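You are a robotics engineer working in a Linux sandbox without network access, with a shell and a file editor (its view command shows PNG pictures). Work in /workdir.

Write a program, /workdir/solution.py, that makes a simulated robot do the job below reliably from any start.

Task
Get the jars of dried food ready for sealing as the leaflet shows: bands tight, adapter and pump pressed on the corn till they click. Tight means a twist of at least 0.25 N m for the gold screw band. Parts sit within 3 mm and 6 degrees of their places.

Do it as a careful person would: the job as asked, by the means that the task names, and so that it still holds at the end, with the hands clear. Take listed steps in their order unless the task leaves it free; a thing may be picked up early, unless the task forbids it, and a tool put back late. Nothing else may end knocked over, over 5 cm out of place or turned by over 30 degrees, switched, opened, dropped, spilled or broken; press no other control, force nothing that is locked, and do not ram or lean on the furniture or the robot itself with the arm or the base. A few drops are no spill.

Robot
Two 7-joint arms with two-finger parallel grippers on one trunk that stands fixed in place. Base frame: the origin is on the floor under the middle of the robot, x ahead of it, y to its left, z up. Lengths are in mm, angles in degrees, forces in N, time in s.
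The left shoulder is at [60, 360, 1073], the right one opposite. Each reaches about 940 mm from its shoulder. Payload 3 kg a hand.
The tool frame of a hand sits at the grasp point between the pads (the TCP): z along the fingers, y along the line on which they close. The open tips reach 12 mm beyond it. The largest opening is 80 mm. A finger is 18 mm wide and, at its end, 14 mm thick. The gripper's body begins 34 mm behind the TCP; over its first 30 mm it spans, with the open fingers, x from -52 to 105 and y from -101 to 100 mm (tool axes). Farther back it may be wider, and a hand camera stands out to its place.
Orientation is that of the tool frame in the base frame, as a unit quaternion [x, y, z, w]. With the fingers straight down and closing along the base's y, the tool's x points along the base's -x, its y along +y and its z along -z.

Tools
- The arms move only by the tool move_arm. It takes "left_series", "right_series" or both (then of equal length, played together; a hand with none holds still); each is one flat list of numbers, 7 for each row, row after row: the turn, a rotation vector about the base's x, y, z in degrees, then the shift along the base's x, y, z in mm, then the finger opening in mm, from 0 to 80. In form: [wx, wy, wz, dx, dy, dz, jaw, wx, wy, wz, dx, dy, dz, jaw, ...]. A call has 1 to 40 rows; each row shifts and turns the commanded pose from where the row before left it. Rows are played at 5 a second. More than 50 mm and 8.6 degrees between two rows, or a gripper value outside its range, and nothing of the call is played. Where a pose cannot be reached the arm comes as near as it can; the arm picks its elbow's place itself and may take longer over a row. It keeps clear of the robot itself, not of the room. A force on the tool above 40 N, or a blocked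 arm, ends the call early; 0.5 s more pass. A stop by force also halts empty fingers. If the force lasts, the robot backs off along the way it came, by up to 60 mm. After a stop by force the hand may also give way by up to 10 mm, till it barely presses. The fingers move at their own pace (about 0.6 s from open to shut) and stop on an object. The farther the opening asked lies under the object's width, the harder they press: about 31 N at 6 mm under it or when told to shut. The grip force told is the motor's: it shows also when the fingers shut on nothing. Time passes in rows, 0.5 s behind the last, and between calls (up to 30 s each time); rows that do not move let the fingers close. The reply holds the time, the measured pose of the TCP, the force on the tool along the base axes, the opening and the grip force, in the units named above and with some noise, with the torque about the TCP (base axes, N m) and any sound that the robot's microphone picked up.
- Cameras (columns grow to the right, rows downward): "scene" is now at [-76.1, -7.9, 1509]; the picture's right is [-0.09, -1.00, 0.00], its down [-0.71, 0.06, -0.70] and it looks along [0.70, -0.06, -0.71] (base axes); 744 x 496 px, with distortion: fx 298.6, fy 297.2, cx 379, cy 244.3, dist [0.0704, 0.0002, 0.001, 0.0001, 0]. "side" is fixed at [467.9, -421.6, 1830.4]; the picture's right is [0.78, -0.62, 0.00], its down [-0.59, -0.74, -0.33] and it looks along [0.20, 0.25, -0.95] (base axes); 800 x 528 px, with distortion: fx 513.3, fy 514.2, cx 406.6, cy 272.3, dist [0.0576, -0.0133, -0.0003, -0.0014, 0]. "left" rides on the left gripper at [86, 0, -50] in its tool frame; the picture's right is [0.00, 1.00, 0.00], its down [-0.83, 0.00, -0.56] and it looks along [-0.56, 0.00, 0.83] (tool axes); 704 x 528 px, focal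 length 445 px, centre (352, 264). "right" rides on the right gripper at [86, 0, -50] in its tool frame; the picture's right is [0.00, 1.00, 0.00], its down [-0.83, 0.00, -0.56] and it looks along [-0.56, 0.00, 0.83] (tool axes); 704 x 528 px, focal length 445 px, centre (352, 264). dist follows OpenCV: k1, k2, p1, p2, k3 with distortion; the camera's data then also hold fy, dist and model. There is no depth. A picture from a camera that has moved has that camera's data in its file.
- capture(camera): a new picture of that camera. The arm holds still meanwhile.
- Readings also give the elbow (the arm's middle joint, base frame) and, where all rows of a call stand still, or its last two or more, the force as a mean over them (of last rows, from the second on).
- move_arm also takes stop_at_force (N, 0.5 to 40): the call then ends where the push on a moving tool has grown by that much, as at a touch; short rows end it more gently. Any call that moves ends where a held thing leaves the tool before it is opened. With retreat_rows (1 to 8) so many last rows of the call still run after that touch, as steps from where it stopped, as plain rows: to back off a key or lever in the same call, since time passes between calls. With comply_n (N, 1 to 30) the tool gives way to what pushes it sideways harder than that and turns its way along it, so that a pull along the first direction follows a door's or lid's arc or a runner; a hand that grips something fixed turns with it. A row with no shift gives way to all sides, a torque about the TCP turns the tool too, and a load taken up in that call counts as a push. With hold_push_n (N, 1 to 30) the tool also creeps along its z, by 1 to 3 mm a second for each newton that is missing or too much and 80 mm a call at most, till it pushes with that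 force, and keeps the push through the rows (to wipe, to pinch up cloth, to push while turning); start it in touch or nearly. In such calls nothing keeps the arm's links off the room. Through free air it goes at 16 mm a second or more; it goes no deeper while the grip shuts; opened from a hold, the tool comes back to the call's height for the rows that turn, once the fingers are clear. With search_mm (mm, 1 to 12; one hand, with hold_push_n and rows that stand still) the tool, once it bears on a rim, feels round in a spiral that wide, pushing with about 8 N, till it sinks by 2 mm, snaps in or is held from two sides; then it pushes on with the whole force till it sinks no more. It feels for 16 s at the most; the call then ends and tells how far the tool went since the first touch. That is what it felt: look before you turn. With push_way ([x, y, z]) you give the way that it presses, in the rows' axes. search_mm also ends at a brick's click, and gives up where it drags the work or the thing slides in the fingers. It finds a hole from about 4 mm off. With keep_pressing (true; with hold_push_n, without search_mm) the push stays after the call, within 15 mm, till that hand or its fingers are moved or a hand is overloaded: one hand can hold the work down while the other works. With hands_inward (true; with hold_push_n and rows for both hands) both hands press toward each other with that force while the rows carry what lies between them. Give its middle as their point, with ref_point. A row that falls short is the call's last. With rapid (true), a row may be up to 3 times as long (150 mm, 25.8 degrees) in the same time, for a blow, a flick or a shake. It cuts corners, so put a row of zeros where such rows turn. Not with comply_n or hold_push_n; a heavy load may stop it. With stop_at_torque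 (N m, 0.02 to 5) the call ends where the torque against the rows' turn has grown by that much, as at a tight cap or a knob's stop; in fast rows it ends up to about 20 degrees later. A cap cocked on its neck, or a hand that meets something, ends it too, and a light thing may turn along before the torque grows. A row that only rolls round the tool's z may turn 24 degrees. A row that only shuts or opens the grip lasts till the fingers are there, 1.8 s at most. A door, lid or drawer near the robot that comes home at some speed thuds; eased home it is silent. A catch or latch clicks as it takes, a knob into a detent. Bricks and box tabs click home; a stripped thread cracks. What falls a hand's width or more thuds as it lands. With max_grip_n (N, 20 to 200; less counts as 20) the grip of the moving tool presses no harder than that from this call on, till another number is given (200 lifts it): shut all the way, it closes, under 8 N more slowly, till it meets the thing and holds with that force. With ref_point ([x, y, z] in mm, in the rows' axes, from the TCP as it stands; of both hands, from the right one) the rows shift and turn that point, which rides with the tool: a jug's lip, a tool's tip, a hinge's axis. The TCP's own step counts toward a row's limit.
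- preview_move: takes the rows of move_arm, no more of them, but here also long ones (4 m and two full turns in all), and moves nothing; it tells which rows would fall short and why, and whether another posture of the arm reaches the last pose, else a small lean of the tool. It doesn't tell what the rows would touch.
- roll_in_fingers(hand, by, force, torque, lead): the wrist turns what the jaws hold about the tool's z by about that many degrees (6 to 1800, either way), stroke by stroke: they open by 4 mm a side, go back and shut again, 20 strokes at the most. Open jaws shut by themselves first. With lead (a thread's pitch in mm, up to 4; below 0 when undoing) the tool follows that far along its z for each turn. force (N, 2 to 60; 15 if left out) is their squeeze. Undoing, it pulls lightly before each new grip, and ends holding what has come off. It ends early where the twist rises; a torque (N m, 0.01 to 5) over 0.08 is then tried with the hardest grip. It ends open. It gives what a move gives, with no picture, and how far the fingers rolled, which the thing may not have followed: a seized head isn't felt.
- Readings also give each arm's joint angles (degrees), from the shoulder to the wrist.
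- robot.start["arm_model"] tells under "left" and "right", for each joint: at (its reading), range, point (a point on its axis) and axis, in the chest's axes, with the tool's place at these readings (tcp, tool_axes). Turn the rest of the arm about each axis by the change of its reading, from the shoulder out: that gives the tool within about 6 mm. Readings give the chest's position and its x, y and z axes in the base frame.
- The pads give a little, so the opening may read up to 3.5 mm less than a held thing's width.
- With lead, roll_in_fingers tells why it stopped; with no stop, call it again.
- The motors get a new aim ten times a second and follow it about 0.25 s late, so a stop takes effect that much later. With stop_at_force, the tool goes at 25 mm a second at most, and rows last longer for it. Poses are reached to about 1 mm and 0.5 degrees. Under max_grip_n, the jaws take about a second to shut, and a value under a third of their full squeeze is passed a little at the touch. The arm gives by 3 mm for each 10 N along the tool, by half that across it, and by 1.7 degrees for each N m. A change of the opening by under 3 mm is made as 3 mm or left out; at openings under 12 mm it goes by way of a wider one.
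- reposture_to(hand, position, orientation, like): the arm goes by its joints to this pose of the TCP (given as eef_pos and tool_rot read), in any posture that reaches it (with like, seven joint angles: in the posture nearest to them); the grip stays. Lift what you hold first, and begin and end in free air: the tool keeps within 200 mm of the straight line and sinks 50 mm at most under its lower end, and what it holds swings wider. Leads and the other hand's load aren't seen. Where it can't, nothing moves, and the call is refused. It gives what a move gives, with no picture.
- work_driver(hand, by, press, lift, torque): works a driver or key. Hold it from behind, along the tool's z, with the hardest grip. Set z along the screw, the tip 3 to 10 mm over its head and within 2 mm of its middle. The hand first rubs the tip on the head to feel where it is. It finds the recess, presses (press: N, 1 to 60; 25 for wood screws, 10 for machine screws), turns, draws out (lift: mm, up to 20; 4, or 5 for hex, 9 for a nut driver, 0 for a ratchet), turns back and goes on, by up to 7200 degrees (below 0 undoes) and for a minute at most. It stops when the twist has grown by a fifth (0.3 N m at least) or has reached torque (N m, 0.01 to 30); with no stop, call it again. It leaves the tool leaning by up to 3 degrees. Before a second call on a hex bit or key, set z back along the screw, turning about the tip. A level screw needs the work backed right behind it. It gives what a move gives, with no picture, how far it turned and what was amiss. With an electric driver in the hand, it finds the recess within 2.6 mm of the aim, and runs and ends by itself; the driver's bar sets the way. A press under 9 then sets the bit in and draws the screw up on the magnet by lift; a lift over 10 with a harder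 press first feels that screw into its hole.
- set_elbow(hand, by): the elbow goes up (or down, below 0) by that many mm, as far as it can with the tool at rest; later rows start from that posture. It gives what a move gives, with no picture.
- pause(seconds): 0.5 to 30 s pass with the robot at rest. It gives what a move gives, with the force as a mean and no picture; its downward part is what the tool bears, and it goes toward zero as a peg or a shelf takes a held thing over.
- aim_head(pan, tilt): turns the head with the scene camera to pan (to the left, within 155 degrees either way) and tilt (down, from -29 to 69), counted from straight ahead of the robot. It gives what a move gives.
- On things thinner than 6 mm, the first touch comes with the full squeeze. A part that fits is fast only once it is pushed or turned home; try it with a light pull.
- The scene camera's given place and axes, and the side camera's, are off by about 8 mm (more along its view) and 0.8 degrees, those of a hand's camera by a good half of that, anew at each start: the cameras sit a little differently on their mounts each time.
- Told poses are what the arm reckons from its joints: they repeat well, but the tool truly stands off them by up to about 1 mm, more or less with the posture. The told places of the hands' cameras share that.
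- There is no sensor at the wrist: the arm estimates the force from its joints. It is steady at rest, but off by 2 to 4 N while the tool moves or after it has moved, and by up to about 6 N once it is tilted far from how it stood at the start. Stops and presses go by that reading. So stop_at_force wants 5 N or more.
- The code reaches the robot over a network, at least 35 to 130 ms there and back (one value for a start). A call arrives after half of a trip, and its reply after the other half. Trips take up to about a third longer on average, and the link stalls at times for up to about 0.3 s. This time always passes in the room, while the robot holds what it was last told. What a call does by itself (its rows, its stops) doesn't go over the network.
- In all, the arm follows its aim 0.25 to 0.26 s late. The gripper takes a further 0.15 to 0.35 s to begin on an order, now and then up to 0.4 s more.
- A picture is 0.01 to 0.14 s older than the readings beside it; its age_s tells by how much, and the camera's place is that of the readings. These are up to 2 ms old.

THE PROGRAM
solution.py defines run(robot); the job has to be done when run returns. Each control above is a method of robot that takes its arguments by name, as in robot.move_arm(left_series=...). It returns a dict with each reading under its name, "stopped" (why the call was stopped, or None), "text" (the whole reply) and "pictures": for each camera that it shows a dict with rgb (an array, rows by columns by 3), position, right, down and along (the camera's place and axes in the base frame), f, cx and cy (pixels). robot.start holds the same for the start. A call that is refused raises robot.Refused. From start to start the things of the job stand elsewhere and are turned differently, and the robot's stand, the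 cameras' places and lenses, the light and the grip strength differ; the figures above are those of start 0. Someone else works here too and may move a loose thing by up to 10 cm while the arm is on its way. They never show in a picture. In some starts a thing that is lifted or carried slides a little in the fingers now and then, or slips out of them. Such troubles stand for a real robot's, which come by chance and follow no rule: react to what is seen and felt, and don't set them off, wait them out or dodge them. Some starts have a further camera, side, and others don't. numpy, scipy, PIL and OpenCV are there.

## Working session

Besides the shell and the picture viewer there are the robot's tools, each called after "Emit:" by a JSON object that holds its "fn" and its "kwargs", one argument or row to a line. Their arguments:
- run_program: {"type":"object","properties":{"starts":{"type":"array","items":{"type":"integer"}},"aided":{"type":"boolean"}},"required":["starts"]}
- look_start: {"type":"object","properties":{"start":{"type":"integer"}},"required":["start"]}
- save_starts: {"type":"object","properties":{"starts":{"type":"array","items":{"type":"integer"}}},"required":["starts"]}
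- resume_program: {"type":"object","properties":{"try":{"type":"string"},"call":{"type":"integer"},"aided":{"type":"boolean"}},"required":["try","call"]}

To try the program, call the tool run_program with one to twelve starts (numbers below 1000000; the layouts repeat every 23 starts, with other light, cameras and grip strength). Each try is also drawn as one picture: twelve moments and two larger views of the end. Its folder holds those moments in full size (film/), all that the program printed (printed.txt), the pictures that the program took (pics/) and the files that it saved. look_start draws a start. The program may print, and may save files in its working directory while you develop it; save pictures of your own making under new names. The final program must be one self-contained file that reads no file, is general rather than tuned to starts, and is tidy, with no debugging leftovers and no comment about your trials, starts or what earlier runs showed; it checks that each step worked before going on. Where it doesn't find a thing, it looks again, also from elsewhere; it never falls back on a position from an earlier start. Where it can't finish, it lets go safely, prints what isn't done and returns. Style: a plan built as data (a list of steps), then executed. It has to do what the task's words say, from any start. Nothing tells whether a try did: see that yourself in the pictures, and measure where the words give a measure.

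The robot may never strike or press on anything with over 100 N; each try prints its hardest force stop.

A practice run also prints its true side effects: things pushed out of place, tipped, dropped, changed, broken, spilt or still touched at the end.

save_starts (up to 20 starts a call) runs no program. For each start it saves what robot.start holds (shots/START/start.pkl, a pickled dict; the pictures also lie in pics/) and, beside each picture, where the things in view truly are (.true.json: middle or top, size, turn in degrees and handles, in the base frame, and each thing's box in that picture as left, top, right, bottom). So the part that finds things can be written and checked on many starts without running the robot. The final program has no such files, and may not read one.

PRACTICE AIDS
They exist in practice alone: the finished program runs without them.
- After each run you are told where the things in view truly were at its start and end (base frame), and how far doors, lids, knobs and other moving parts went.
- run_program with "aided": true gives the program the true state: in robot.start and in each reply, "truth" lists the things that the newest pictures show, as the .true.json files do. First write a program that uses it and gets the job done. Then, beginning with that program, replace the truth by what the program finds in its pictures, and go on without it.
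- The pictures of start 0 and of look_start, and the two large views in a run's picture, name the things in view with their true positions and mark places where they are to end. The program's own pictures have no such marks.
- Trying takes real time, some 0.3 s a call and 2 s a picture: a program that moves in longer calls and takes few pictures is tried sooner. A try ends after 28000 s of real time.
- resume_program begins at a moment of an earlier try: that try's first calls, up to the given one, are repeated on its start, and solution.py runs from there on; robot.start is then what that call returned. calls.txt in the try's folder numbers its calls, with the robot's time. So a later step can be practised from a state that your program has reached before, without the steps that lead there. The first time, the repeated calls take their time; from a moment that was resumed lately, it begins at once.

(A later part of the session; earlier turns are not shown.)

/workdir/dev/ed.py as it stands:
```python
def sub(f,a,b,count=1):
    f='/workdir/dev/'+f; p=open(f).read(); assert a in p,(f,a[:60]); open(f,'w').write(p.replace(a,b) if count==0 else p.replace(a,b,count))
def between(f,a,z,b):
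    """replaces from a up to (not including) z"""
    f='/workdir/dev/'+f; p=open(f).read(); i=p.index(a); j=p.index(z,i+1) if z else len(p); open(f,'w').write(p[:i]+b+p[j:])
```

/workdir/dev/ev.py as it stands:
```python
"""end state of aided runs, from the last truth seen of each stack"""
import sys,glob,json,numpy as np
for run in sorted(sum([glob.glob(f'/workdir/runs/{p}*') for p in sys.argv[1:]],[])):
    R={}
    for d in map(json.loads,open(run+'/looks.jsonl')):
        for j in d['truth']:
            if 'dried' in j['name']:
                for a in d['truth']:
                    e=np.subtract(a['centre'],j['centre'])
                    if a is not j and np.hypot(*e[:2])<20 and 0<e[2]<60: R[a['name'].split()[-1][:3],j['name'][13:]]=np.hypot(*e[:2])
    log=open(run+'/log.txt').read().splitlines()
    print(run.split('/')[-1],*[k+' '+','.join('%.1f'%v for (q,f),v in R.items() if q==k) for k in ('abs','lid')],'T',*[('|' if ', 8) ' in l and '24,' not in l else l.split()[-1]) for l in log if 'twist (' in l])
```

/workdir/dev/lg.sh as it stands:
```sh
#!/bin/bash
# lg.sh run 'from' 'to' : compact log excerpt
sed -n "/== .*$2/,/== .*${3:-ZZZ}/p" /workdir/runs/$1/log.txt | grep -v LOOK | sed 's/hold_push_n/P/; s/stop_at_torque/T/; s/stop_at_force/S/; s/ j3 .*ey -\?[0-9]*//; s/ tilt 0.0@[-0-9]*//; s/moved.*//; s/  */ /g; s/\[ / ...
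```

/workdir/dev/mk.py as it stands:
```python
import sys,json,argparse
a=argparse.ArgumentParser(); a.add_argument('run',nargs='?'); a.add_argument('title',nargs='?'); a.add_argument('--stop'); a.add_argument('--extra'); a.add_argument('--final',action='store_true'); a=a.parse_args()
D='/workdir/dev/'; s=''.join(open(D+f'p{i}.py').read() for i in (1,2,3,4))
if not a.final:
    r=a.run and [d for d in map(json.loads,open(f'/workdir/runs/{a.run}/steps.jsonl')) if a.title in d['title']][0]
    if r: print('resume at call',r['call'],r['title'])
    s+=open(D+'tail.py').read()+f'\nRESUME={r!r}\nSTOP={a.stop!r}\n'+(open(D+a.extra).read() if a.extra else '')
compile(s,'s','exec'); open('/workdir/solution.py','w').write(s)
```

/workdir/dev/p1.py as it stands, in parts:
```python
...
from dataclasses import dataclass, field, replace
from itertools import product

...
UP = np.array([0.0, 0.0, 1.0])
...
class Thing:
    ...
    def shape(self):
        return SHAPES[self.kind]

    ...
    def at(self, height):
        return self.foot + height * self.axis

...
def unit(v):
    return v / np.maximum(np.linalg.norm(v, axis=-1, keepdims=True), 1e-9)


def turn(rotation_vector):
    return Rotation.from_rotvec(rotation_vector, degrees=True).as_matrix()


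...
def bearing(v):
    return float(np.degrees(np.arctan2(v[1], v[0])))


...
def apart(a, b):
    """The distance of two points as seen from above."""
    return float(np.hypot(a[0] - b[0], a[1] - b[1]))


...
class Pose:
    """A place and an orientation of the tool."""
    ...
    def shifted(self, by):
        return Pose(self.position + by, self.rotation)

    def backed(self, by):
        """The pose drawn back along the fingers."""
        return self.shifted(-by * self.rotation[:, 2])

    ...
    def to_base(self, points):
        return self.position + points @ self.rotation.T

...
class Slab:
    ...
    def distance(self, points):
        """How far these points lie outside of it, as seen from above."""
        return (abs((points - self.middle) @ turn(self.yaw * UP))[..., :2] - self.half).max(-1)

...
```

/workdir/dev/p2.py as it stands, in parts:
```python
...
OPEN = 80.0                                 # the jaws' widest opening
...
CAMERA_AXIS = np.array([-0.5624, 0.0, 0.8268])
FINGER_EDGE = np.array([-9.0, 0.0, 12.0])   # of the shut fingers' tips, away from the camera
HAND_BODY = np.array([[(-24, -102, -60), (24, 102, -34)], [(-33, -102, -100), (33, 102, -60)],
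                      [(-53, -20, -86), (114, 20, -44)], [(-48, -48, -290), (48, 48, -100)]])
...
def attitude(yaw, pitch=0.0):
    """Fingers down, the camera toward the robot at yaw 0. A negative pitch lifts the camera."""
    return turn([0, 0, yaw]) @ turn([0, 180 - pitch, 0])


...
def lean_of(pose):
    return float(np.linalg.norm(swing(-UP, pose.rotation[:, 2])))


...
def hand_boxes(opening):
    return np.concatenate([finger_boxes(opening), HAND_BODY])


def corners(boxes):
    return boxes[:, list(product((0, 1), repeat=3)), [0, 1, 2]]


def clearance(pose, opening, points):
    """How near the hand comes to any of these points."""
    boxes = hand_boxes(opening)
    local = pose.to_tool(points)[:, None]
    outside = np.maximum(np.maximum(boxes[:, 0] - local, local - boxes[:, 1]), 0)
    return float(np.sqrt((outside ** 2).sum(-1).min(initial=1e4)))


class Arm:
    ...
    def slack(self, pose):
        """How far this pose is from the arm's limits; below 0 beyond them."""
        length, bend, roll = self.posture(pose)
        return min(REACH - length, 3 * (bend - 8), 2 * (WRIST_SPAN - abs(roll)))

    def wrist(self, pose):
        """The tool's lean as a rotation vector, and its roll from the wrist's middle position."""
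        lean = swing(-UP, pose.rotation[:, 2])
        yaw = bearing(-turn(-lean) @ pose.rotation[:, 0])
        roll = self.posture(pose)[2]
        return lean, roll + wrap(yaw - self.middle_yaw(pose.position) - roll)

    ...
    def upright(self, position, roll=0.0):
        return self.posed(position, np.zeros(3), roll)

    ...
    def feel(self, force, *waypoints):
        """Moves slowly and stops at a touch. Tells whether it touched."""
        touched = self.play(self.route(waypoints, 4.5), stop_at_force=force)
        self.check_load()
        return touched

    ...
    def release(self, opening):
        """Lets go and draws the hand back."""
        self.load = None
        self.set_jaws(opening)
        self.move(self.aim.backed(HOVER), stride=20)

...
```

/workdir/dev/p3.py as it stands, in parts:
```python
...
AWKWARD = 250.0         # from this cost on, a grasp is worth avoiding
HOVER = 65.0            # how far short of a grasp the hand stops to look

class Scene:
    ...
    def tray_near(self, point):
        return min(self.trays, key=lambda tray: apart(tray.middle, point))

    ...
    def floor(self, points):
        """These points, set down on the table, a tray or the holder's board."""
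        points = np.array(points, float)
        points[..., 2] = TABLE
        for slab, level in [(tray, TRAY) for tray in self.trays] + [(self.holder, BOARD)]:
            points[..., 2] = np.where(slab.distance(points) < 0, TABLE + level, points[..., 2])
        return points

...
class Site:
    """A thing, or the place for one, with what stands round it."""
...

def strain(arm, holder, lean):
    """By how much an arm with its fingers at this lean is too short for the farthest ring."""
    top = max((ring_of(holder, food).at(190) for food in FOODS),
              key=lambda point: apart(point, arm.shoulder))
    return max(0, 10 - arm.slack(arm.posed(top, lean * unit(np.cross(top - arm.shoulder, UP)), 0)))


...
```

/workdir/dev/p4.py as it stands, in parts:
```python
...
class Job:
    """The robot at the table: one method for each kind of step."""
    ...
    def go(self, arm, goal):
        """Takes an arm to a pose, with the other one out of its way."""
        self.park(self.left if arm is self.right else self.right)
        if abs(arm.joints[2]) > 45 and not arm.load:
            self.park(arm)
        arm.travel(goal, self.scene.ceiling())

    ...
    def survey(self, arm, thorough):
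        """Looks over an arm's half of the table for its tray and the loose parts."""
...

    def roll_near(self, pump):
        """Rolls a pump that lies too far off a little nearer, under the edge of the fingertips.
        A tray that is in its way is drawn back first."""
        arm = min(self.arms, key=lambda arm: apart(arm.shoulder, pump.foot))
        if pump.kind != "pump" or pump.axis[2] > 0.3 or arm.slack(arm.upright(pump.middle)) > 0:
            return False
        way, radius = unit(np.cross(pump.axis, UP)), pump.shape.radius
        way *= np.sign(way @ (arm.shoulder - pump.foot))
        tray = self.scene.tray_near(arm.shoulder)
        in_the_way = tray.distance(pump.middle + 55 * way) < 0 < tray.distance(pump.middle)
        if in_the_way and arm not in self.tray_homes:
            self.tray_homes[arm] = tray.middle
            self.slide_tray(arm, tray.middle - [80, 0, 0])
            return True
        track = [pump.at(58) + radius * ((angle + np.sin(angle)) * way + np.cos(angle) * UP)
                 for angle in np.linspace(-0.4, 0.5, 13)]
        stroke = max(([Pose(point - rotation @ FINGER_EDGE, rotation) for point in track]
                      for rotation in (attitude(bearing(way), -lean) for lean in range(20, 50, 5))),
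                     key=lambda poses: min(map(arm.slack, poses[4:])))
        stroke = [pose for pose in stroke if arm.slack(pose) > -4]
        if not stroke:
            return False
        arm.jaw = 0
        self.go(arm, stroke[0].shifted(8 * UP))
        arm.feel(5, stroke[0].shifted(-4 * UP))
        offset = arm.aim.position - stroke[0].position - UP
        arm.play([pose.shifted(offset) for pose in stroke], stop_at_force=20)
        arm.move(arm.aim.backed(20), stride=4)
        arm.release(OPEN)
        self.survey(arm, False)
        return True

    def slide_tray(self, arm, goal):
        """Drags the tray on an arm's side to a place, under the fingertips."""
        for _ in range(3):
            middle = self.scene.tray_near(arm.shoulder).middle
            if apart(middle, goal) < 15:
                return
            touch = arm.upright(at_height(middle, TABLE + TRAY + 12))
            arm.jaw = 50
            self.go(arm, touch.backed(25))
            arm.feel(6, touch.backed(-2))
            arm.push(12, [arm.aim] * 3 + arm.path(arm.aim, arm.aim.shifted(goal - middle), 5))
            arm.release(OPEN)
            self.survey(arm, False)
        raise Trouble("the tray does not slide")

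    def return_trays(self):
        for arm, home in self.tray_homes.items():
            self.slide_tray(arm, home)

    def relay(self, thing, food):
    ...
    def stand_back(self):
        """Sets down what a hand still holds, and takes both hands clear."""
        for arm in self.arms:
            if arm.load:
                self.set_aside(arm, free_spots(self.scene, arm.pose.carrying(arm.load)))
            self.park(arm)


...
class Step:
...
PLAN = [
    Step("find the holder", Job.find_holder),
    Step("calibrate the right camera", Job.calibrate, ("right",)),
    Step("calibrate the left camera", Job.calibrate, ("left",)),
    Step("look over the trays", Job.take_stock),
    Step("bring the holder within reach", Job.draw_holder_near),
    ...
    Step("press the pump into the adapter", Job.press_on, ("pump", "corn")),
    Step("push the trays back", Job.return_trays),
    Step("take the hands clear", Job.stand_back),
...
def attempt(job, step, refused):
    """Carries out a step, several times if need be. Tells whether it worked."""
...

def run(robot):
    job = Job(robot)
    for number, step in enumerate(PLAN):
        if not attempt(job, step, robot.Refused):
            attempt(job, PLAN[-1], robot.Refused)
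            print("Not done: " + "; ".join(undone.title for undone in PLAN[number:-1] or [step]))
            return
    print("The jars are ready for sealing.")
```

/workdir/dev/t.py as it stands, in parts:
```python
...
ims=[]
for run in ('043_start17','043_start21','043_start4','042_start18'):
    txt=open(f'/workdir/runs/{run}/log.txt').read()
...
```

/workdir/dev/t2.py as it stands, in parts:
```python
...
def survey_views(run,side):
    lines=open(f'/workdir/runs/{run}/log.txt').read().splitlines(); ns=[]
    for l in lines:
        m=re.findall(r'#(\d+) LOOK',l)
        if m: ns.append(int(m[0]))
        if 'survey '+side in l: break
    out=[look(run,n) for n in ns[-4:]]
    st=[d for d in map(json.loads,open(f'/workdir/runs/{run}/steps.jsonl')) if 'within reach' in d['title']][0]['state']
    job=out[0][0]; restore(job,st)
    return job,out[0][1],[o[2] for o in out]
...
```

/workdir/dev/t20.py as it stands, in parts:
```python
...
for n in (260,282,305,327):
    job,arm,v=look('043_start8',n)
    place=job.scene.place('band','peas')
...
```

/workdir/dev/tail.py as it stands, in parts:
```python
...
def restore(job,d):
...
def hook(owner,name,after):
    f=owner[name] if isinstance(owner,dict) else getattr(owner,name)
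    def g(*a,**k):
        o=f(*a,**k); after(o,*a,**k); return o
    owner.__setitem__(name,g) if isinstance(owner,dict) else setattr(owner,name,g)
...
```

```bash
cd /workdir/dev; python ev.py 046; W=130 ./lg.sh 046_start27 'press the pump' | head -75
```

```text
046_start23 abs 0.0,0.0,2.0,0.0 lid 1.0,1.0,0.0,0.0 T | 0.52 | 0.75 | 0.69
046_start24 abs 0.0,1.0,0.0,0.0 lid 1.0,1.0,1.0,0.0 T | 0.55 | 0.41 | 0.65
046_start25 abs 1.0,1.0,1.0,0.0 lid 0.0,0.0,0.0,1.0 T | 0.47 | 0.50 | 0.38
046_start26 abs 1.4,1.0,0.0,0.0 lid 0.0,0.0,0.0,0.0 T | 0.87 | 0.84 | 0.42
046_start27 abs 0.0,1.4,1.4,0.0 lid 1.0,0.0,1.0,0.0 T | 0.44 | 0.38 | 0.54
046_start28 abs 1.0,1.0,0.0,1.4 lid 0.0,1.0,1.0,0.0 T | 0.54 | 0.43 | 0.56
== press the pump into the adapter (call 389)
 grasp inf None
 grasp 98 ('left', ([634. , 234.3, 764.6]), 'lean 35 roll 85')
 grasp inf None
 grasp 106 ('right', ([767.3, -279.4, 764.6]), 'lean 35 roll -141')
 grasp inf None
 #390 772s r move17 [529.2 -457.5 1040. ] F [0 1 -1] Tz 0.19 w 52.2 
 #391 780s l move29 [952.7 317.2 802.3] F [0 2 1] Tz -0.37 w 0.0 
 #392 781s l move3 S=5 [951.8 317.9 795.2] F [0 2 1] Tz -0.19 w 0.0 row 3 (left): TOUCH as was asked; the commande
 #393 783s l move7 S=20 [933.9 318.9 793.7] F [1 2 5] Tz -0.04 w 0.0 
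 #394 784s l move6 [921.4 319.4 806.7] F [0 2 1] Tz -0.19 w 0.0 
 #395 786s l move2 [921.4 319.1 806.8] F [0 2 1] Tz -0.20 w 79.8 
 #396 787s l move4 [878.4 322. 855.8] F [2 1 1] Tz -0.18 w 79.8 
 #397 796s l move40 [738.8 195.5 1031.8] F [1 2 0] Tz -0.19 w 79.8 
 #398 797s l move4 [725.6 184.8 1041.3] F [2 0 1] Tz -0.24 w 79.8 
 #400 801s l move17 [641.8 284. 1041. ] F [0 -1 0] Tz -0.05 w 79.8 
 #402 806s l move17 [748.4 359. 1040.2] F [0 0 1] Tz -0.09 w 79.8 
 #404 808s l move7 [611.8 281.5 1034.2] F [1 0 2] Tz -0.12 w 79.8 
 tray [694. 284.3 751. ] 0 0.9
 survey left False stan1.2 pump1.1[956.4 309.7 760.2]@87
 grasp inf None
 grasp 98 ('left', ([634. , 234.3, 764.6]), 'lean 35 roll 85')
 grasp inf None
 grasp 106 ('right', ([767.3, -279.4, 764.6]), 'lean 35 roll -141')
 grasp inf None
 #406 831s l move21 [951.2 317.8 803. ] F [1 2 2] Tz -0.25 w 0.0 
 #407 832s l move3 S=5 [951.1 318.1 793.3] F [0 3 3] Tz -0.13 w 0.0 row 3 (left): TOUCH as was asked; the commande
 #408 834s l move6 S=20 [936.3 318.7 790. ] F [1 2 0] Tz -0.03 w 0.0 
 #409 836s l move6 [923.1 319.3 805.6] F [1 2 0] Tz -0.33 w 0.0 
 #410 838s l move2 [923.2 319.5 805.5] F [2 2 0] Tz -0.28 w 80.1 
 #411 839s l move4 [882.5 321.8 854.5] F [0 1 -1] Tz -0.23 w 80.1 
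 #412 848s l move40 [737.8 195.8 1032.5] F [2 1 0] Tz -0.04 w 80.1 
 #413 849s l move4 [726.4 185.1 1039.4] F [2 1 -1] Tz -0.25 w 80.1 
 #415 853s l move17 [641.8 284.4 1039. ] F [1 0 1] Tz -0.19 w 80.1 
 #417 857s l move17 [749.2 358.2 1040.4] F [0 -1 1] Tz -0.07 w 80.1 
 #419 859s l move7 [612.4 281.4 1034.2] F [0 0 1] Tz 0.05 w 80.1 
 tray [694. 284.3 751. ] 0 0.91
 survey left False stan1.2 pump1.1[964.9 309.1 760.2]@87
 grasp inf None
 grasp 98 ('left', ([634. , 234.3, 764.6]), 'lean 35 roll 85')
 grasp inf None
 grasp 106 ('right', ([767.3, -279.4, 764.6]), 'lean 35 roll -141')
 grasp inf None
 #421 882s l move21 [954.3 317.9 802.8] F [0 2 0] Tz -0.17 w 0.0 
 #422 884s l move3 S=5 [955.1 318. 791.1] F [0 2 1] Tz -0.07 w 0.0 
 #423 885s l move4 S=20 [945.8 318. 788.7] F [1 3 0] Tz -0.29 w 0.0 
 #424 886s l move5 [931.9 319. 802.2] F [2 2 0] Tz -0.21 w 0.0 
 #425 888s l move2 [931.8 319. 802.2] F [2 2 0] Tz -0.29 w 79.5 
 #426 890s l move4 [885.5 321.1 848.8] F [0 2 1] Tz -0.19 w 79.5 
 #427 898s l move40 [741.4 198.8 1031.2] F [2 1 -1] Tz -0.26 w 79.5 
 #428 900s l move5 [726.4 185.2 1040. ] F [1 1 0] Tz -0.21 w 79.5 
 #430 904s l move17 [642.1 283.9 1040. ] F [2 -1 1] Tz -0.03 w 79.5 
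 #432 908s l move17 [748.5 359.3 1040.3] F [0 0 0] Tz -0.06 w 79.5 
 #434 910s l move7 [612.4 281.3 1033.5] F [-1 -1 2] Tz -0.25 w 79.5 
 tray [694. 284.3 751. ] 0 0.91
 survey left False stan1.2 pump1.1[975.7 308.2 760.2]@87
 grasp inf None
 grasp 98 ('left', ([634. , 234.3, 764.6]), 'lean 35 roll 85')
 grasp inf None
 grasp 106 ('right', ([767.3, -279.4, 764.6]), 'lean 35 roll -141')
 grasp inf None
 #436 932s l move21 [954.1 316.5 799.9] F [1 2 0] Tz -0.16 w 0.0 
 #437 933s l move3 S=5 [954.7 316.9 788.4] F [0 1 2] Tz -0.09 w 0.0 
 #438 934s l move1 S=20 [954.4 316.7 787.1] F [0 2 2] Tz -0.15 w 0.0 
 #439 936s l move6 [939.5 317.9 802. ] F [1 2 0] Tz -0.16 w 0.0 
 #440 937s l move2 [940.2 317.9 802.2] F [0 2 1] Tz -0.22 w 79.8 
 #441 939s l move4 [893.7 320.2 847.9] F [1 2 0] Tz -0.18 w 79.8 
 #442 947s l move40 [742.6 197. 1030.9] F [0 1 0] Tz 0.00 w 79.8 
 #443 949s l move5 [726.7 185.1 1040.5] F [1 1 0] Tz -0.15 w 79.8 
 #445 953s l move17 [642.2 283.9 1040.3] F [1 -1 2] Tz -0.14 w 79.8 
 #447 957s l move17 [748.4 358.3 1040.4] F [0 -1 1] Tz -0.10 w 79.8 
 #449 959s l move7 [612.3 281.9 1033.8] F [0 0 2] Tz -0.15 w 79.8 
 tray [694. 284.3 751. ] 0 0.91
 survey left False stan1.2 pump1.1[975.9 308.2 760.2]@87
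 grasp inf None
```

```bash
cd /workdir/dev; for r in 037_start4 043_start4 046_start27 043_start20 045_start17 045_start12; do echo "--- $r"; grep -m1 "survey left" ../runs/$r/log.txt | grep -o "pump.*" | cut -c1-40; W=200 ./lg.sh $r 'press the pump' 'push the' | grep "S=5\|S=20\|survey left" | head -9 | sed 's/Tz.*w 0.0//; s/survey left False//; s/as was.*//' | cut -c1-90; done
```

```text
--- 037_start4
pump1.1[953.1 311.3 760.2]@88 abso1.0 pe
 #388 787s l move3 S=5 [950.6 319.8 794.8] F [-1 -1 0]  row 3 (left): TOUCH 
 #389 789s l move7 S=20 [933.1 320.1 792.5] F [-1 -1 3]  
 #395 805s l move3 S=5 [946.4 320.4 794.5] F [-1 -2 1]  row 3 (left): TOUCH 
 #396 807s l move9 S=20 [921.8 321.2 792.4] F [-2 -2 2]  
 #402 824s l move3 S=5 [941.9 320.1 789.6] F [-1 -2 0]  
 #403 827s l move13 S=20 [907. 321.6 787.2] F [0 -1 -1]  
--- 043_start4
pump1.1[953.2 312.7 760.2]@88 carr1.0 ab
 #379 749s l move3 S=5 [955. 320.1 794.5] F [-1 -1 4]  
 #380 751s l move8 S=20 [935.4 321.2 793.4] F [0 -2 6]  
  stan1.2 pump1.1[941.1 312.9 760.2]@88
 #396 804s l move3 S=5 [945.9 321.9 794.7] F [-1 -1 1]  row 3 (left): TOUCH 
 #397 806s l move9 S=20 [921.3 321.7 791.5] F [-1 -2 2]  
  stan1.2 pump1.1[932.5 312.8 760.2]@88
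 #411 852s l move3 S=5 [946.6 321.2 790.4] F [0 -1 0]  
 #412 855s l move12 S=20 [914.1 322.3 788.3] F [-1 -1 0]  
  stan1.2 pump1.1[882.7 314.6 760.2]@88
--- 046_start27
pump1.1[954.2 309.6 760.2]@87 abso1.1 ca
 #392 781s l move3 S=5 [951.8 317.9 795.2] F [0 2 1]  row 3 (left): TOUCH 
 #393 783s l move7 S=20 [933.9 318.9 793.7] F [1 2 5]  
  stan1.2 pump1.1[956.4 309.7 760.2]@87
 #407 832s l move3 S=5 [951.1 318.1 793.3] F [0 3 3]  row 3 (left): TOUCH 
 #408 834s l move6 S=20 [936.3 318.7 790. ] F [1 2 0]  
  stan1.2 pump1.1[964.9 309.1 760.2]@87
 #422 884s l move3 S=5 [955.1 318. 791.1] F [0 2 1]  
 #423 885s l move4 S=20 [945.8 318. 788.7] F [1 3 0]  
  stan1.2 pump1.1[975.7 308.2 760.2]@87
--- 043_start20
pump1.1[944.4 234.7 760.2]@-91 abso1.1 c
 #384 769s l move4 S=5 [941.4 227. 794.5] F [0 0 1]  row 4 (left): TOUCH 
 #385 771s l move7 S=20 [923.7 226.6 792. ] F [0 1 2]  
  stan1.2 pump1.0[947.2 235. 760.2]@-91
 #399 817s l move3 S=5 [940.8 226.7 794.3] F [0 0 3]  row 3 (left): TOUCH 
 #400 819s l move6 S=20 [926.1 226.1 790.8] F [1 1 2]  
  stan1.2 pump1.1[947.5 234.1 760.2]@-91
 #414 866s l move3 S=5 [941.8 226.1 794.4] F [-1 0 3]  row 3 (left): TOUCH 
 #415 867s l move6 S=20 [926.2 226.5 790.4] F [0 0 2]  
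  stan1.2 pump1.0[947.2 234.1 760.2]@-91
--- 045_start17
pump1.2[932.5 212.3 760.2]@97 beet1.1 ab
 #388 830s l move3 S=5 [937.8 221. 791.4] F [0 0 0]  
 #389 832s l move10 S=20 [911.3 218.1 788.4] F [1 0 -1]  
  stan1.2 pump1.1[890.7 207.9 760.2]@96
  stan1.2 pump1.1[890.9 207.9 760.2]@96
--- 045_start12
pump1.1[897.4 309.1 760.2]@-93 carr1.0 a
  pump1.2[898.7 310.1 760.2]@-93 stan1.2
```

```bash
cd /workdir/dev; mkdir -p bak046; cp p?.py bak046/
python - <<'E'
from ed import *
sub('p2.py','''FINGER_EDGE = np.array([-9.0, 0.0, 12.0])   # of the shut fingers' tips, away from the camera
''','')
sub('p3.py','''def strain(arm''','''def plan_rake(scene, arm, pump, way):
    """The pose and the opening in which the far fingertip hooks well behind a lying pump, with
    room to draw it along a way. A hand that is partly open reaches farther than a shut one."""
    def has_room(pose, opening):
        hand = pose.to_base(corners(hand_boxes(opening)))
        return ((hand - scene.floor(hand))[..., 2].min() > 3
                and clearance(pose, opening, points) > 2)

    points = Site(scene, pump).points
    for behind, lean, opening in product(range(16, 0, -2), range(10, 36, 4), range(36, 70, 6)):
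        tip = pump.at(58) - behind * way + (pump.shape.radius - 1 - behind / 4) * UP
        poses = []
        for side in (1, -1):
            rotation = turn(lean * np.cross(UP, way)) @ attitude(bearing(way) + 90 * side)
            poses.append(Pose(tip - rotation @ [0, side * opening / 2, 12], rotation))
        for pose in sorted(poses, key=lambda pose: abs(arm.wrist(pose)[1])):
            if arm.slack(pose) > -3 and all(has_room(pose.shifted(by * way), opening)
                                            for by in np.linspace(0, RAKE, 4)):
                return pose, opening
    return None


def strain(arm''')
sub('p3.py','''HOVER = 65.0 ''','''RAKE = 30.0             # how far the pump is drawn nearer at a time
HOVER = 65.0 ''')
between('p4.py','    def roll_near(self','    def slide_tray(self','''    def roll_near(self, pump):
        """Rolls a pump that lies too far off a little nearer. A tray that is in the way is drawn
        back first."""
        arm = min(self.arms, key=lambda arm: apart(arm.shoulder, pump.foot))
        if pump.kind != "pump" or pump.axis[2] > 0.3 or arm.slack(arm.upright(pump.middle)) > 0:
            return False
        way = unit(np.cross(pump.axis, UP))
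        way *= np.sign(way @ (arm.shoulder - pump.foot))
        tray = self.scene.tray_near(arm.shoulder)
        in_the_way = tray.distance(pump.middle + 130 * way) < 0 < tray.distance(pump.middle)
        if in_the_way and arm not in self.tray_homes:
            self.tray_homes[arm] = tray.middle
            self.slide_tray(arm, tray.middle - [80, 0, 0])
            return True
        plan = plan_rake(self.scene, arm, pump, way)
        if not plan:
            return False
        hook, arm.jaw = plan
        self.go(arm, hook.shifted(14 * UP))
        arm.feel(5, hook)
        drawn = arm.aim.shifted(RAKE * way)
        arm.feel(15, drawn, drawn.backed(15))
        arm.release(OPEN)
        self.survey(arm, False)
        return True

''')
E
cat > t21.py <<'E'
from lk import *
for run in ('046_start27','043_start20','043_start8','045_start17','045_start18','045_start12','043_start21'):
    st=[d for d in map(json.loads,open(f'/workdir/runs/{run}/steps.jsonl'))]
    d=([s for s in st if 'the pump' in s['title']] or st[-1:])[0]
    job=Job(_r); restore(job,d['state']); sc=job.scene
    sc.loose=[t for t in sc.loose if t.kind in('pump','stand')]
    pump=[t for t in sc.loose if t.kind=='pump'][0]
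    arm=min(job.arms,key=lambda a:apart(a.shoulder,pump.foot))
    way=unit(np.cross(pump.axis,UP)); way*=np.sign(way@(arm.shoulder-pump.foot))
    tr=sc.tray_near(arm.shoulder)
    print(run,pump.middle,way,tr.middle,round(tr.distance(pump.middle)),[t.foot for t in sc.loose if t.kind=='stand'])
    sc.trays=[replace(t,middle=t.middle-[80,0,0]) if t is tr else t for t in sc.trays]
    sc.loose=[t if t is pump else replace(t,foot=t.foot-[80,0,0]) for t in sc.loose]
    for e in (0,6):
        p=replace(pump,foot=pump.foot-e*way); t0=time.time(); r=plan_rake(sc,arm,p,way)
        if r:
            tips=r[0].to_base(np.array([(0,s*r[1]/2,12) for s in (1,-1)]))
            print('   ',e,r[0].position,round(lean_of(r[0])),r[1],'behind',(p.middle-tips)@way,tips[:,2],'slack %.0f roll %.0f'%(arm.slack(r[0]),arm.wrist(r[0])[1]),round(time.time()-t0,1))
        else: print('   none')
E
python t21.py
```

```text
Traceback (most recent call last):
  File "/workdir/dev/t21.py", line 5, in <module>
    job=Job(_r); restore(job,d['state']); sc=job.scene
            ^^
NameError: name '_r' is not defined
```

```bash
cd /workdir/dev; sed -i '1a from lk import _r' t21.py; python t21.py
```

```text
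046_start27 [954.1 309.8 760.2] [-1.   0.1 -0. ] [694.  284.3 751. ] 94 [array([796.7, 235.1, 744.4])]
    0 [940.4 318.5 775.1] 34 42 behind [ 10.  -24.8] [776.9 753.4] slack -3 roll -45 0.1
    6 [940.4 318.5 776.6] 34 42 behind [  4.  -30.8] [778.4 754.9] slack -2 roll -45 0.1
043_start20 [944.4 234.7 760.2] [-1.  0.  0.] [646.  184.5 751. ] 132 [array([748.6, 133.8, 744.4])]
    0 [930.2 226.9 775.1] 34 42 behind [ 10.  -24.8] [776.9 753.4] slack -2 roll -37 0.1
    6 [924.9 227.  775.3] 30 54 behind [  4.  -42.8] [778.4 751.4] slack -3 roll -37 0.1
043_start8 [926.3 239.7 760.2] [-1.   0.1 -0. ] [646.  285.5 751. ] 114 [array([748.8, 235.9, 744.4])]
    0 [913.4 248.8 776.4] 22 54 behind [ 16.  -34.1] [775.4 755.2] slack -3 roll -42 0.0
    6 [919.4 248.3 774.3] 26 54 behind [ 16.  -32.5] [775.4 751.7] slack -1 roll -42 0.0
045_start17 [932.6 212.7 760.2] [-1.  -0.1  0. ] [694.  234.4 751. ] 73 [array([798.1, 184.6, 744.4])]
    0 [920.9 219.3 773.8] 30 48 behind [ 16.  -25.6] [775.4 751.4] slack -3 roll -29 0.0
    6 [925.5 219.9 774.6] 34 42 behind [ 12.  -22.8] [776.4 752.9] slack -1 roll -29 0.1
045_start18 [930.  275.9 760.2] [-1.  -0.2  0. ] [744. 233. 751.] 25 [array([856.2, 206.7, 744.4])]
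    0 [912.5 264.9 774.2] 22 66 behind [ 16.  -45.2] [775.4 750.7] slack -3 roll -29 0.0
    6 [912.5 264.9 775.7] 22 66 behind [ 10.  -51.2] [776.9 752.2] slack -3 roll -29 0.1
045_start12 [897.4 309.1 760.2] [-1.  0.  0.] [696.  236.2 751. ] 34 [array([799. , 184.9, 744.4])]
    0 [887.3 301.5 783.1] 10 48 behind [ 16.  -31.3] [775.4 767.1] slack -2 roll -44 0.0
    6 [887.4 301.5 782. ] 10 60 behind [ 16.  -43.1] [775.4 765. ] slack -2 roll -44 0.0
043_start21 [950.8 279.6 760.2] [-1. -0.  0.] [696.  185.1 751. ] 89 [array([799.6, 134.5, 744.4])]
    0 [929.7 271.1 774.3] 30 54 behind [  8.  -38.8] [777.4 750.4] slack -2 roll -38 0.1
    6 [936.9 271.3 776.6] 34 42 behind [  4.  -30.8] [778.4 754.9] slack -3 roll -38 0.1
```

```bash
cd /workdir/dev; sed -i 's/pump.middle + 130 \* way/pump.middle + 150 * way/' p4.py; python mk.py 046_start27 'press the pump'
```

```text
resume at call 389 press the pump into the adapter
```

Emit:
{"fn": "resume_program", "kwargs": {
  "try": "046_start27",
  "call": 389,
  "aided": true
}}

```text
start 27: the program ran to its end; ended at 1046 s after 92 calls; force stops 0; side effects: none; picture: runs/047_start27/film.png
truly, at the start (base frame, mm): jar holder middle [698.0, -13.0, 758.0], turned 176.0 degrees; jar of dried corn middle [570.0, 188.0, 793.0], turned -94.0 degrees; oxygen absorber middle [580.0, 390.0, 752.0], turned -90.0 degrees; gold jar lid middle [588.0, -217.0, 758.0], turned -93.0 degrees; jar of dried peas middle [591.0, 285.0, 793.0], turned -90.0 degrees; oxygen absorber middle [650.0, 390.0, 752.0], turned -90.0 degrees; gold jar lid middle [582.0, -317.0, 758.0], turned -93.0 degrees; jar of dried carrots middle [695.0, 185.0, 793.0], turned -90.0 degrees; oxygen absorber middle [778.0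, 304.0, 752.0], turned -131.0 degrees; gold jar lid middle [692.0, -223.0, 758.0], turned -93.0 degrees; jar of dried beets middle [695.0, 285.0, 793.0], turned -90.0 degrees; oxygen absorber middle [837.0, 382.0, 752.0], turned 126.0 degrees; gold jar lid middle [686.0, -323.0, 758.0], turned -93.0 degrees; gold screw band middle [576.0, -417.0, 753.0], turned -93.0 degrees; gold screw band middle [680.0, -423.0, 753.0], turned -93.0 degrees; gold screw band middle [790.0, -422.0, 753.0], turned 42.0 degrees
truly, at the end (base frame, mm): jar holder middle [678.0, -15.0, 758.0], turned 176.0 degrees; jar of dried corn middle [624.0, 43.0, 808.0], turned -84.0 degrees; oxygen absorber middle [731.0, -80.0, 835.0], turned 126.0 degrees; gold jar lid middle [616.0, -72.0, 857.0], turned 158.0 degrees; jar of dried peas middle [739.0, 35.0, 808.0], turned -42.0 degrees; oxygen absorber middle [623.0, 43.0, 835.0], turned -82.0 degrees; gold jar lid middle [625.0, 43.0, 857.0], turned -83.0 degrees; jar of dried carrots middle [730.0, -79.0, 808.0], turned 155.0 degrees; oxygen absorber middle [739.0, 35.0, 835.0], turned -144.0 degrees; gold jar lid middle [730.0, -78.0, 857.0], turned 172.0 degrees; jar of dried beets middle [616.0, -72.0, 808.0], turned -111.0 degrees; oxygen absorber middle [616.0, -72.0, 835.0], turned 54.0 degrees; gold jar lid middle [739.0, 34.0, 857.0], turned -36.0 degrees; gold screw band middle [730.0, -79.0, 852.0], turned -43.0 degrees; gold screw band middle [739.0, 35.0, 852.0], turned 49.0 degrees; gold screw band middle [616.0, -72.0, 852.0], turned -174.0 degrees
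The jars are ready for sealing.
```

```bash
cd /workdir/dev; W=200 ./lg.sh 047_start27 'press the pump' | grep -B1 "S=5\|S=15\|survey left" | grep -v "^--" | sed 's/Tz [-0-9.]*//; s/survey left False//; s/as was.*//' | cut -c1-100; W=130 ./lg.sh 046_start27 'band on the peas' 'band on the carrots' | head -42
```

```text
 tray [614. 286.3 751. ] 0 0.64
  stan1.2 pump1.1[954. 309.8 760.2]@87
 #405 823s l move16 [940.1 318.7 788.5] F [0 2 0]  w 42.0 
 #406 824s l move4 S=5 [940.3 318.9 774.4] F [1 1 0]  w 42.0 
 #407 827s l move11 S=15 [902. 320.2 786.9] F [1 2 -1]  w 42.0 
 tray [614. 284.3 751. ] 0 0.63
  stan1.2 pump1.2[934.4 311.3 760.2]@87
 #418 868s l move16 [918.1 320.8 789.5] F [0 2 1]  w 60.0 
 #419 870s l move4 S=5 [918.4 320.8 775.2] F [-1 0 1]  w 60.0 
 #420 872s l move11 S=15 [882.8 322.6 789.6] F [1 0 0]  w 60.0 
 tray [614. 286.3 751. ] 0 0.64
  stan1.2 pump1.2[916.5 311.2 760.2]@87
 #431 913s l move14 [898.1 319.7 792.7] F [0 1 1]  w 66.0 
 #432 914s l move4 S=5 [898.4 319.7 779.6] F [0 0 1]  w 66.0 
 #433 917s l move11 S=15 [864.5 321.1 793.2] F [1 2 0]  w 66.0 
 tray [614. 286.3 751. ] 0 0.64
  stan1.2 pump1.2[899.6 311.5 760.2]@86
 tray [690. 280.3 751. ] 0 0.92
  stan1.2
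== screw a band on the peas (call 249)
 grasp 23 ('right', ([677.8, -423.9, 752.9]), 'lean 0 roll 21')
 #250 470s r move14 [678.2 -424.1 823.8] F [0 0 -1] Tz 0.10 w 79.8 
 sight band [679.5 -423.1 752.9] e0.86 c1.00 err [-0.5 -0.1 -0.1] 
 #252 474s r move15 S=8 [679.2 -423.5 758.4] F [0 -1 1] Tz 0.03 w 79.8 
 #253 476s r move2 max_grip_n=200 [679.2 -423.5 758.5] F [0 -1 1] Tz 0.02 w 70.5 
 #254 477s r move2 max_grip_n=200 [679.2 -423.5 758.5] F [1 -1 1] Tz 0.01 w 70.5 
 #255 481s r move19 [722.5 48.7 932. ] F [0 -1 -1] Tz 0.14 w 70.5 
 load [-1.4 0.4 5.2] pitch -0.5 band [721.2 49.3 926.3] tilt 0.7@143 e0.89 c0.55 err [-0.8 0.3 -0.7]
 sight lid [738.1 35.7 857.2] e0.78 c0.95 err [-0.9 -0.3 0.2] 
 sight lid [738.1 35.7 857.2] e0.78 c0.95 err [-0.9 -0.3 0.2] 
 #257 483s r move4 [739.8 35.1 880.2] F [0 0 0] Tz 0.21 w 70.5 
 #258 484s r move3 S=6 [738.8 35.2 866.9] F [1 1 -1] Tz 0.20 w 70.5 
 load [-1.4 0.1 4.9] pitch -0.6 band [737.6 36. 861.5] tilt 0.2@-159 e0.92 c0.23 err [-1.4 0. -0.5]
 #260 486s r move2 [738.8 35.2 866.7] F [1 1 -1] Tz 0.16 w 80.1 
 #261 487s r move4 [739.7 34.9 931.5] F [1 0 -2] Tz 0.00 w 80.1 
 band None
 !! TROUBLE the band is not to be seen on the jar
 #263 490s r move8 [682.2 -27.3 1053.1] F [2 0 -1] Tz -0.13 w 80.1 
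 holder [676. -20. 759.] 266 0.38
 sight band [739.3 36.5 851.5] e0.81 c0.11 err [0.3 0.5 -4.5] 
 sight lid [622.7 43.3 857.2] e0.98 c1.00 err [-1.3 0.3 0.2] 
 sight lid [730.8 -79.7 857.2] e1.02 c0.79 err [-0.2 -0.7 0.2] 
 sight lid [615.9 -70.8 857.2] e1.01 c0.93 err [-1.1 -0.8 0.2] 
 holder_under [677.2 -17.7 759. ] -93.8 4
 #265 495s r move18 [530.5 -457.4 1039.6] F [0 1 0] Tz 0.09 w 80.1 
 #266 499s l move20 [726.3 184.1 1039.9] F [0 0 0] Tz -0.05 w 80.1 
 #268 503s l move17 [642.5 283.2 1040.2] F [1 0 2] Tz -0.07 w 80.1 
 #270 507s l move17 [748.7 358.1 1040.2] F [-1 -1 1] Tz -0.12 w 80.1 
 #272 509s l move7 [611.9 281.3 1032.9] F [0 -1 2] Tz 0.00 w 80.1 
 tray [694. 284.3 751. ] 0 0.91
 survey left False stan1.2 pump1.2[954.1 309.8 760.2]@87
 #274 519s l move15 [530.5 423.4 1039.4] F [1 -1 0] Tz 0.07 w 80.1 
 #275 524s r move20 [729.9 -219.5 1039.6] F [0 1 -1] Tz 0.01 w 80.1 
 #277 528s r move17 [641.4 -314.3 1039.7] F [-1 0 0] Tz 0.18 w 80.1 
 #279 532s r move17 [743.4 -393.3 1040.1] F [2 1 -1] Tz 0.11 w 80.1 
 #281 534s r move7 [612.6 -316.7 1032.9] F [3 -1 0] Tz 0.01 w 80.1 
 tray [684. -323.7 751. ] 176 0.81
 survey right False adap1.1 band1.0 band1.0
 #283 542s r move13 [732.4 31.8 933.5] F [0 0 -1] Tz 0.00 w 80.1 
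 band band [738.6 35.4 856.3] e0.77 c0.11 err [-0.4 -0.6 0.3]
 #285 547s r move18 [737.7 35.2 924.6] F [-1 0 -1] Tz 0.16 w 80.1 
```

```bash
cd /workdir/dev; python - <<'E'
from ed import *
sub('p1.py','from itertools import product','from itertools import dropwhile, product')
sub('p4.py','''        for arm, home in self.tray_homes.items():
''','''        for arm, home in self.tray_homes.items():
            self.stand_back()
''')
sub('p4.py','''    Step("push the trays back"''',''']
TIDY_UP = [
    Step("push the trays back"''')
between('p4.py','def run(robot)',None,'''def run(robot):
    """Follows the plan up to the first step that cannot be done, and tidies up in any case."""
    job = Job(robot)
    undone = list(dropwhile(lambda step: attempt(job, step, robot.Refused), PLAN))
    undone += [step for step in TIDY_UP if not attempt(job, step, robot.Refused)]
    if undone:
        print("Not done: " + "; ".join(step.title for step in undone))
    else:
        print("The jars are ready for sealing.")
''')
E
grep -n "PLAN\|STOP" tail.py | cut -c1-200; python mk.py
```

```text
70:    if RESUME and step is PLAN[0]: restore(job,RESUME['state'])
79:    if RESUME: SPY.n=RESUME['call']; del PLAN[:[s.title for s in PLAN].index(RESUME['title'])]
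80:    if STOP: del PLAN[[STOP in s.title for s in PLAN].index(True):]
```

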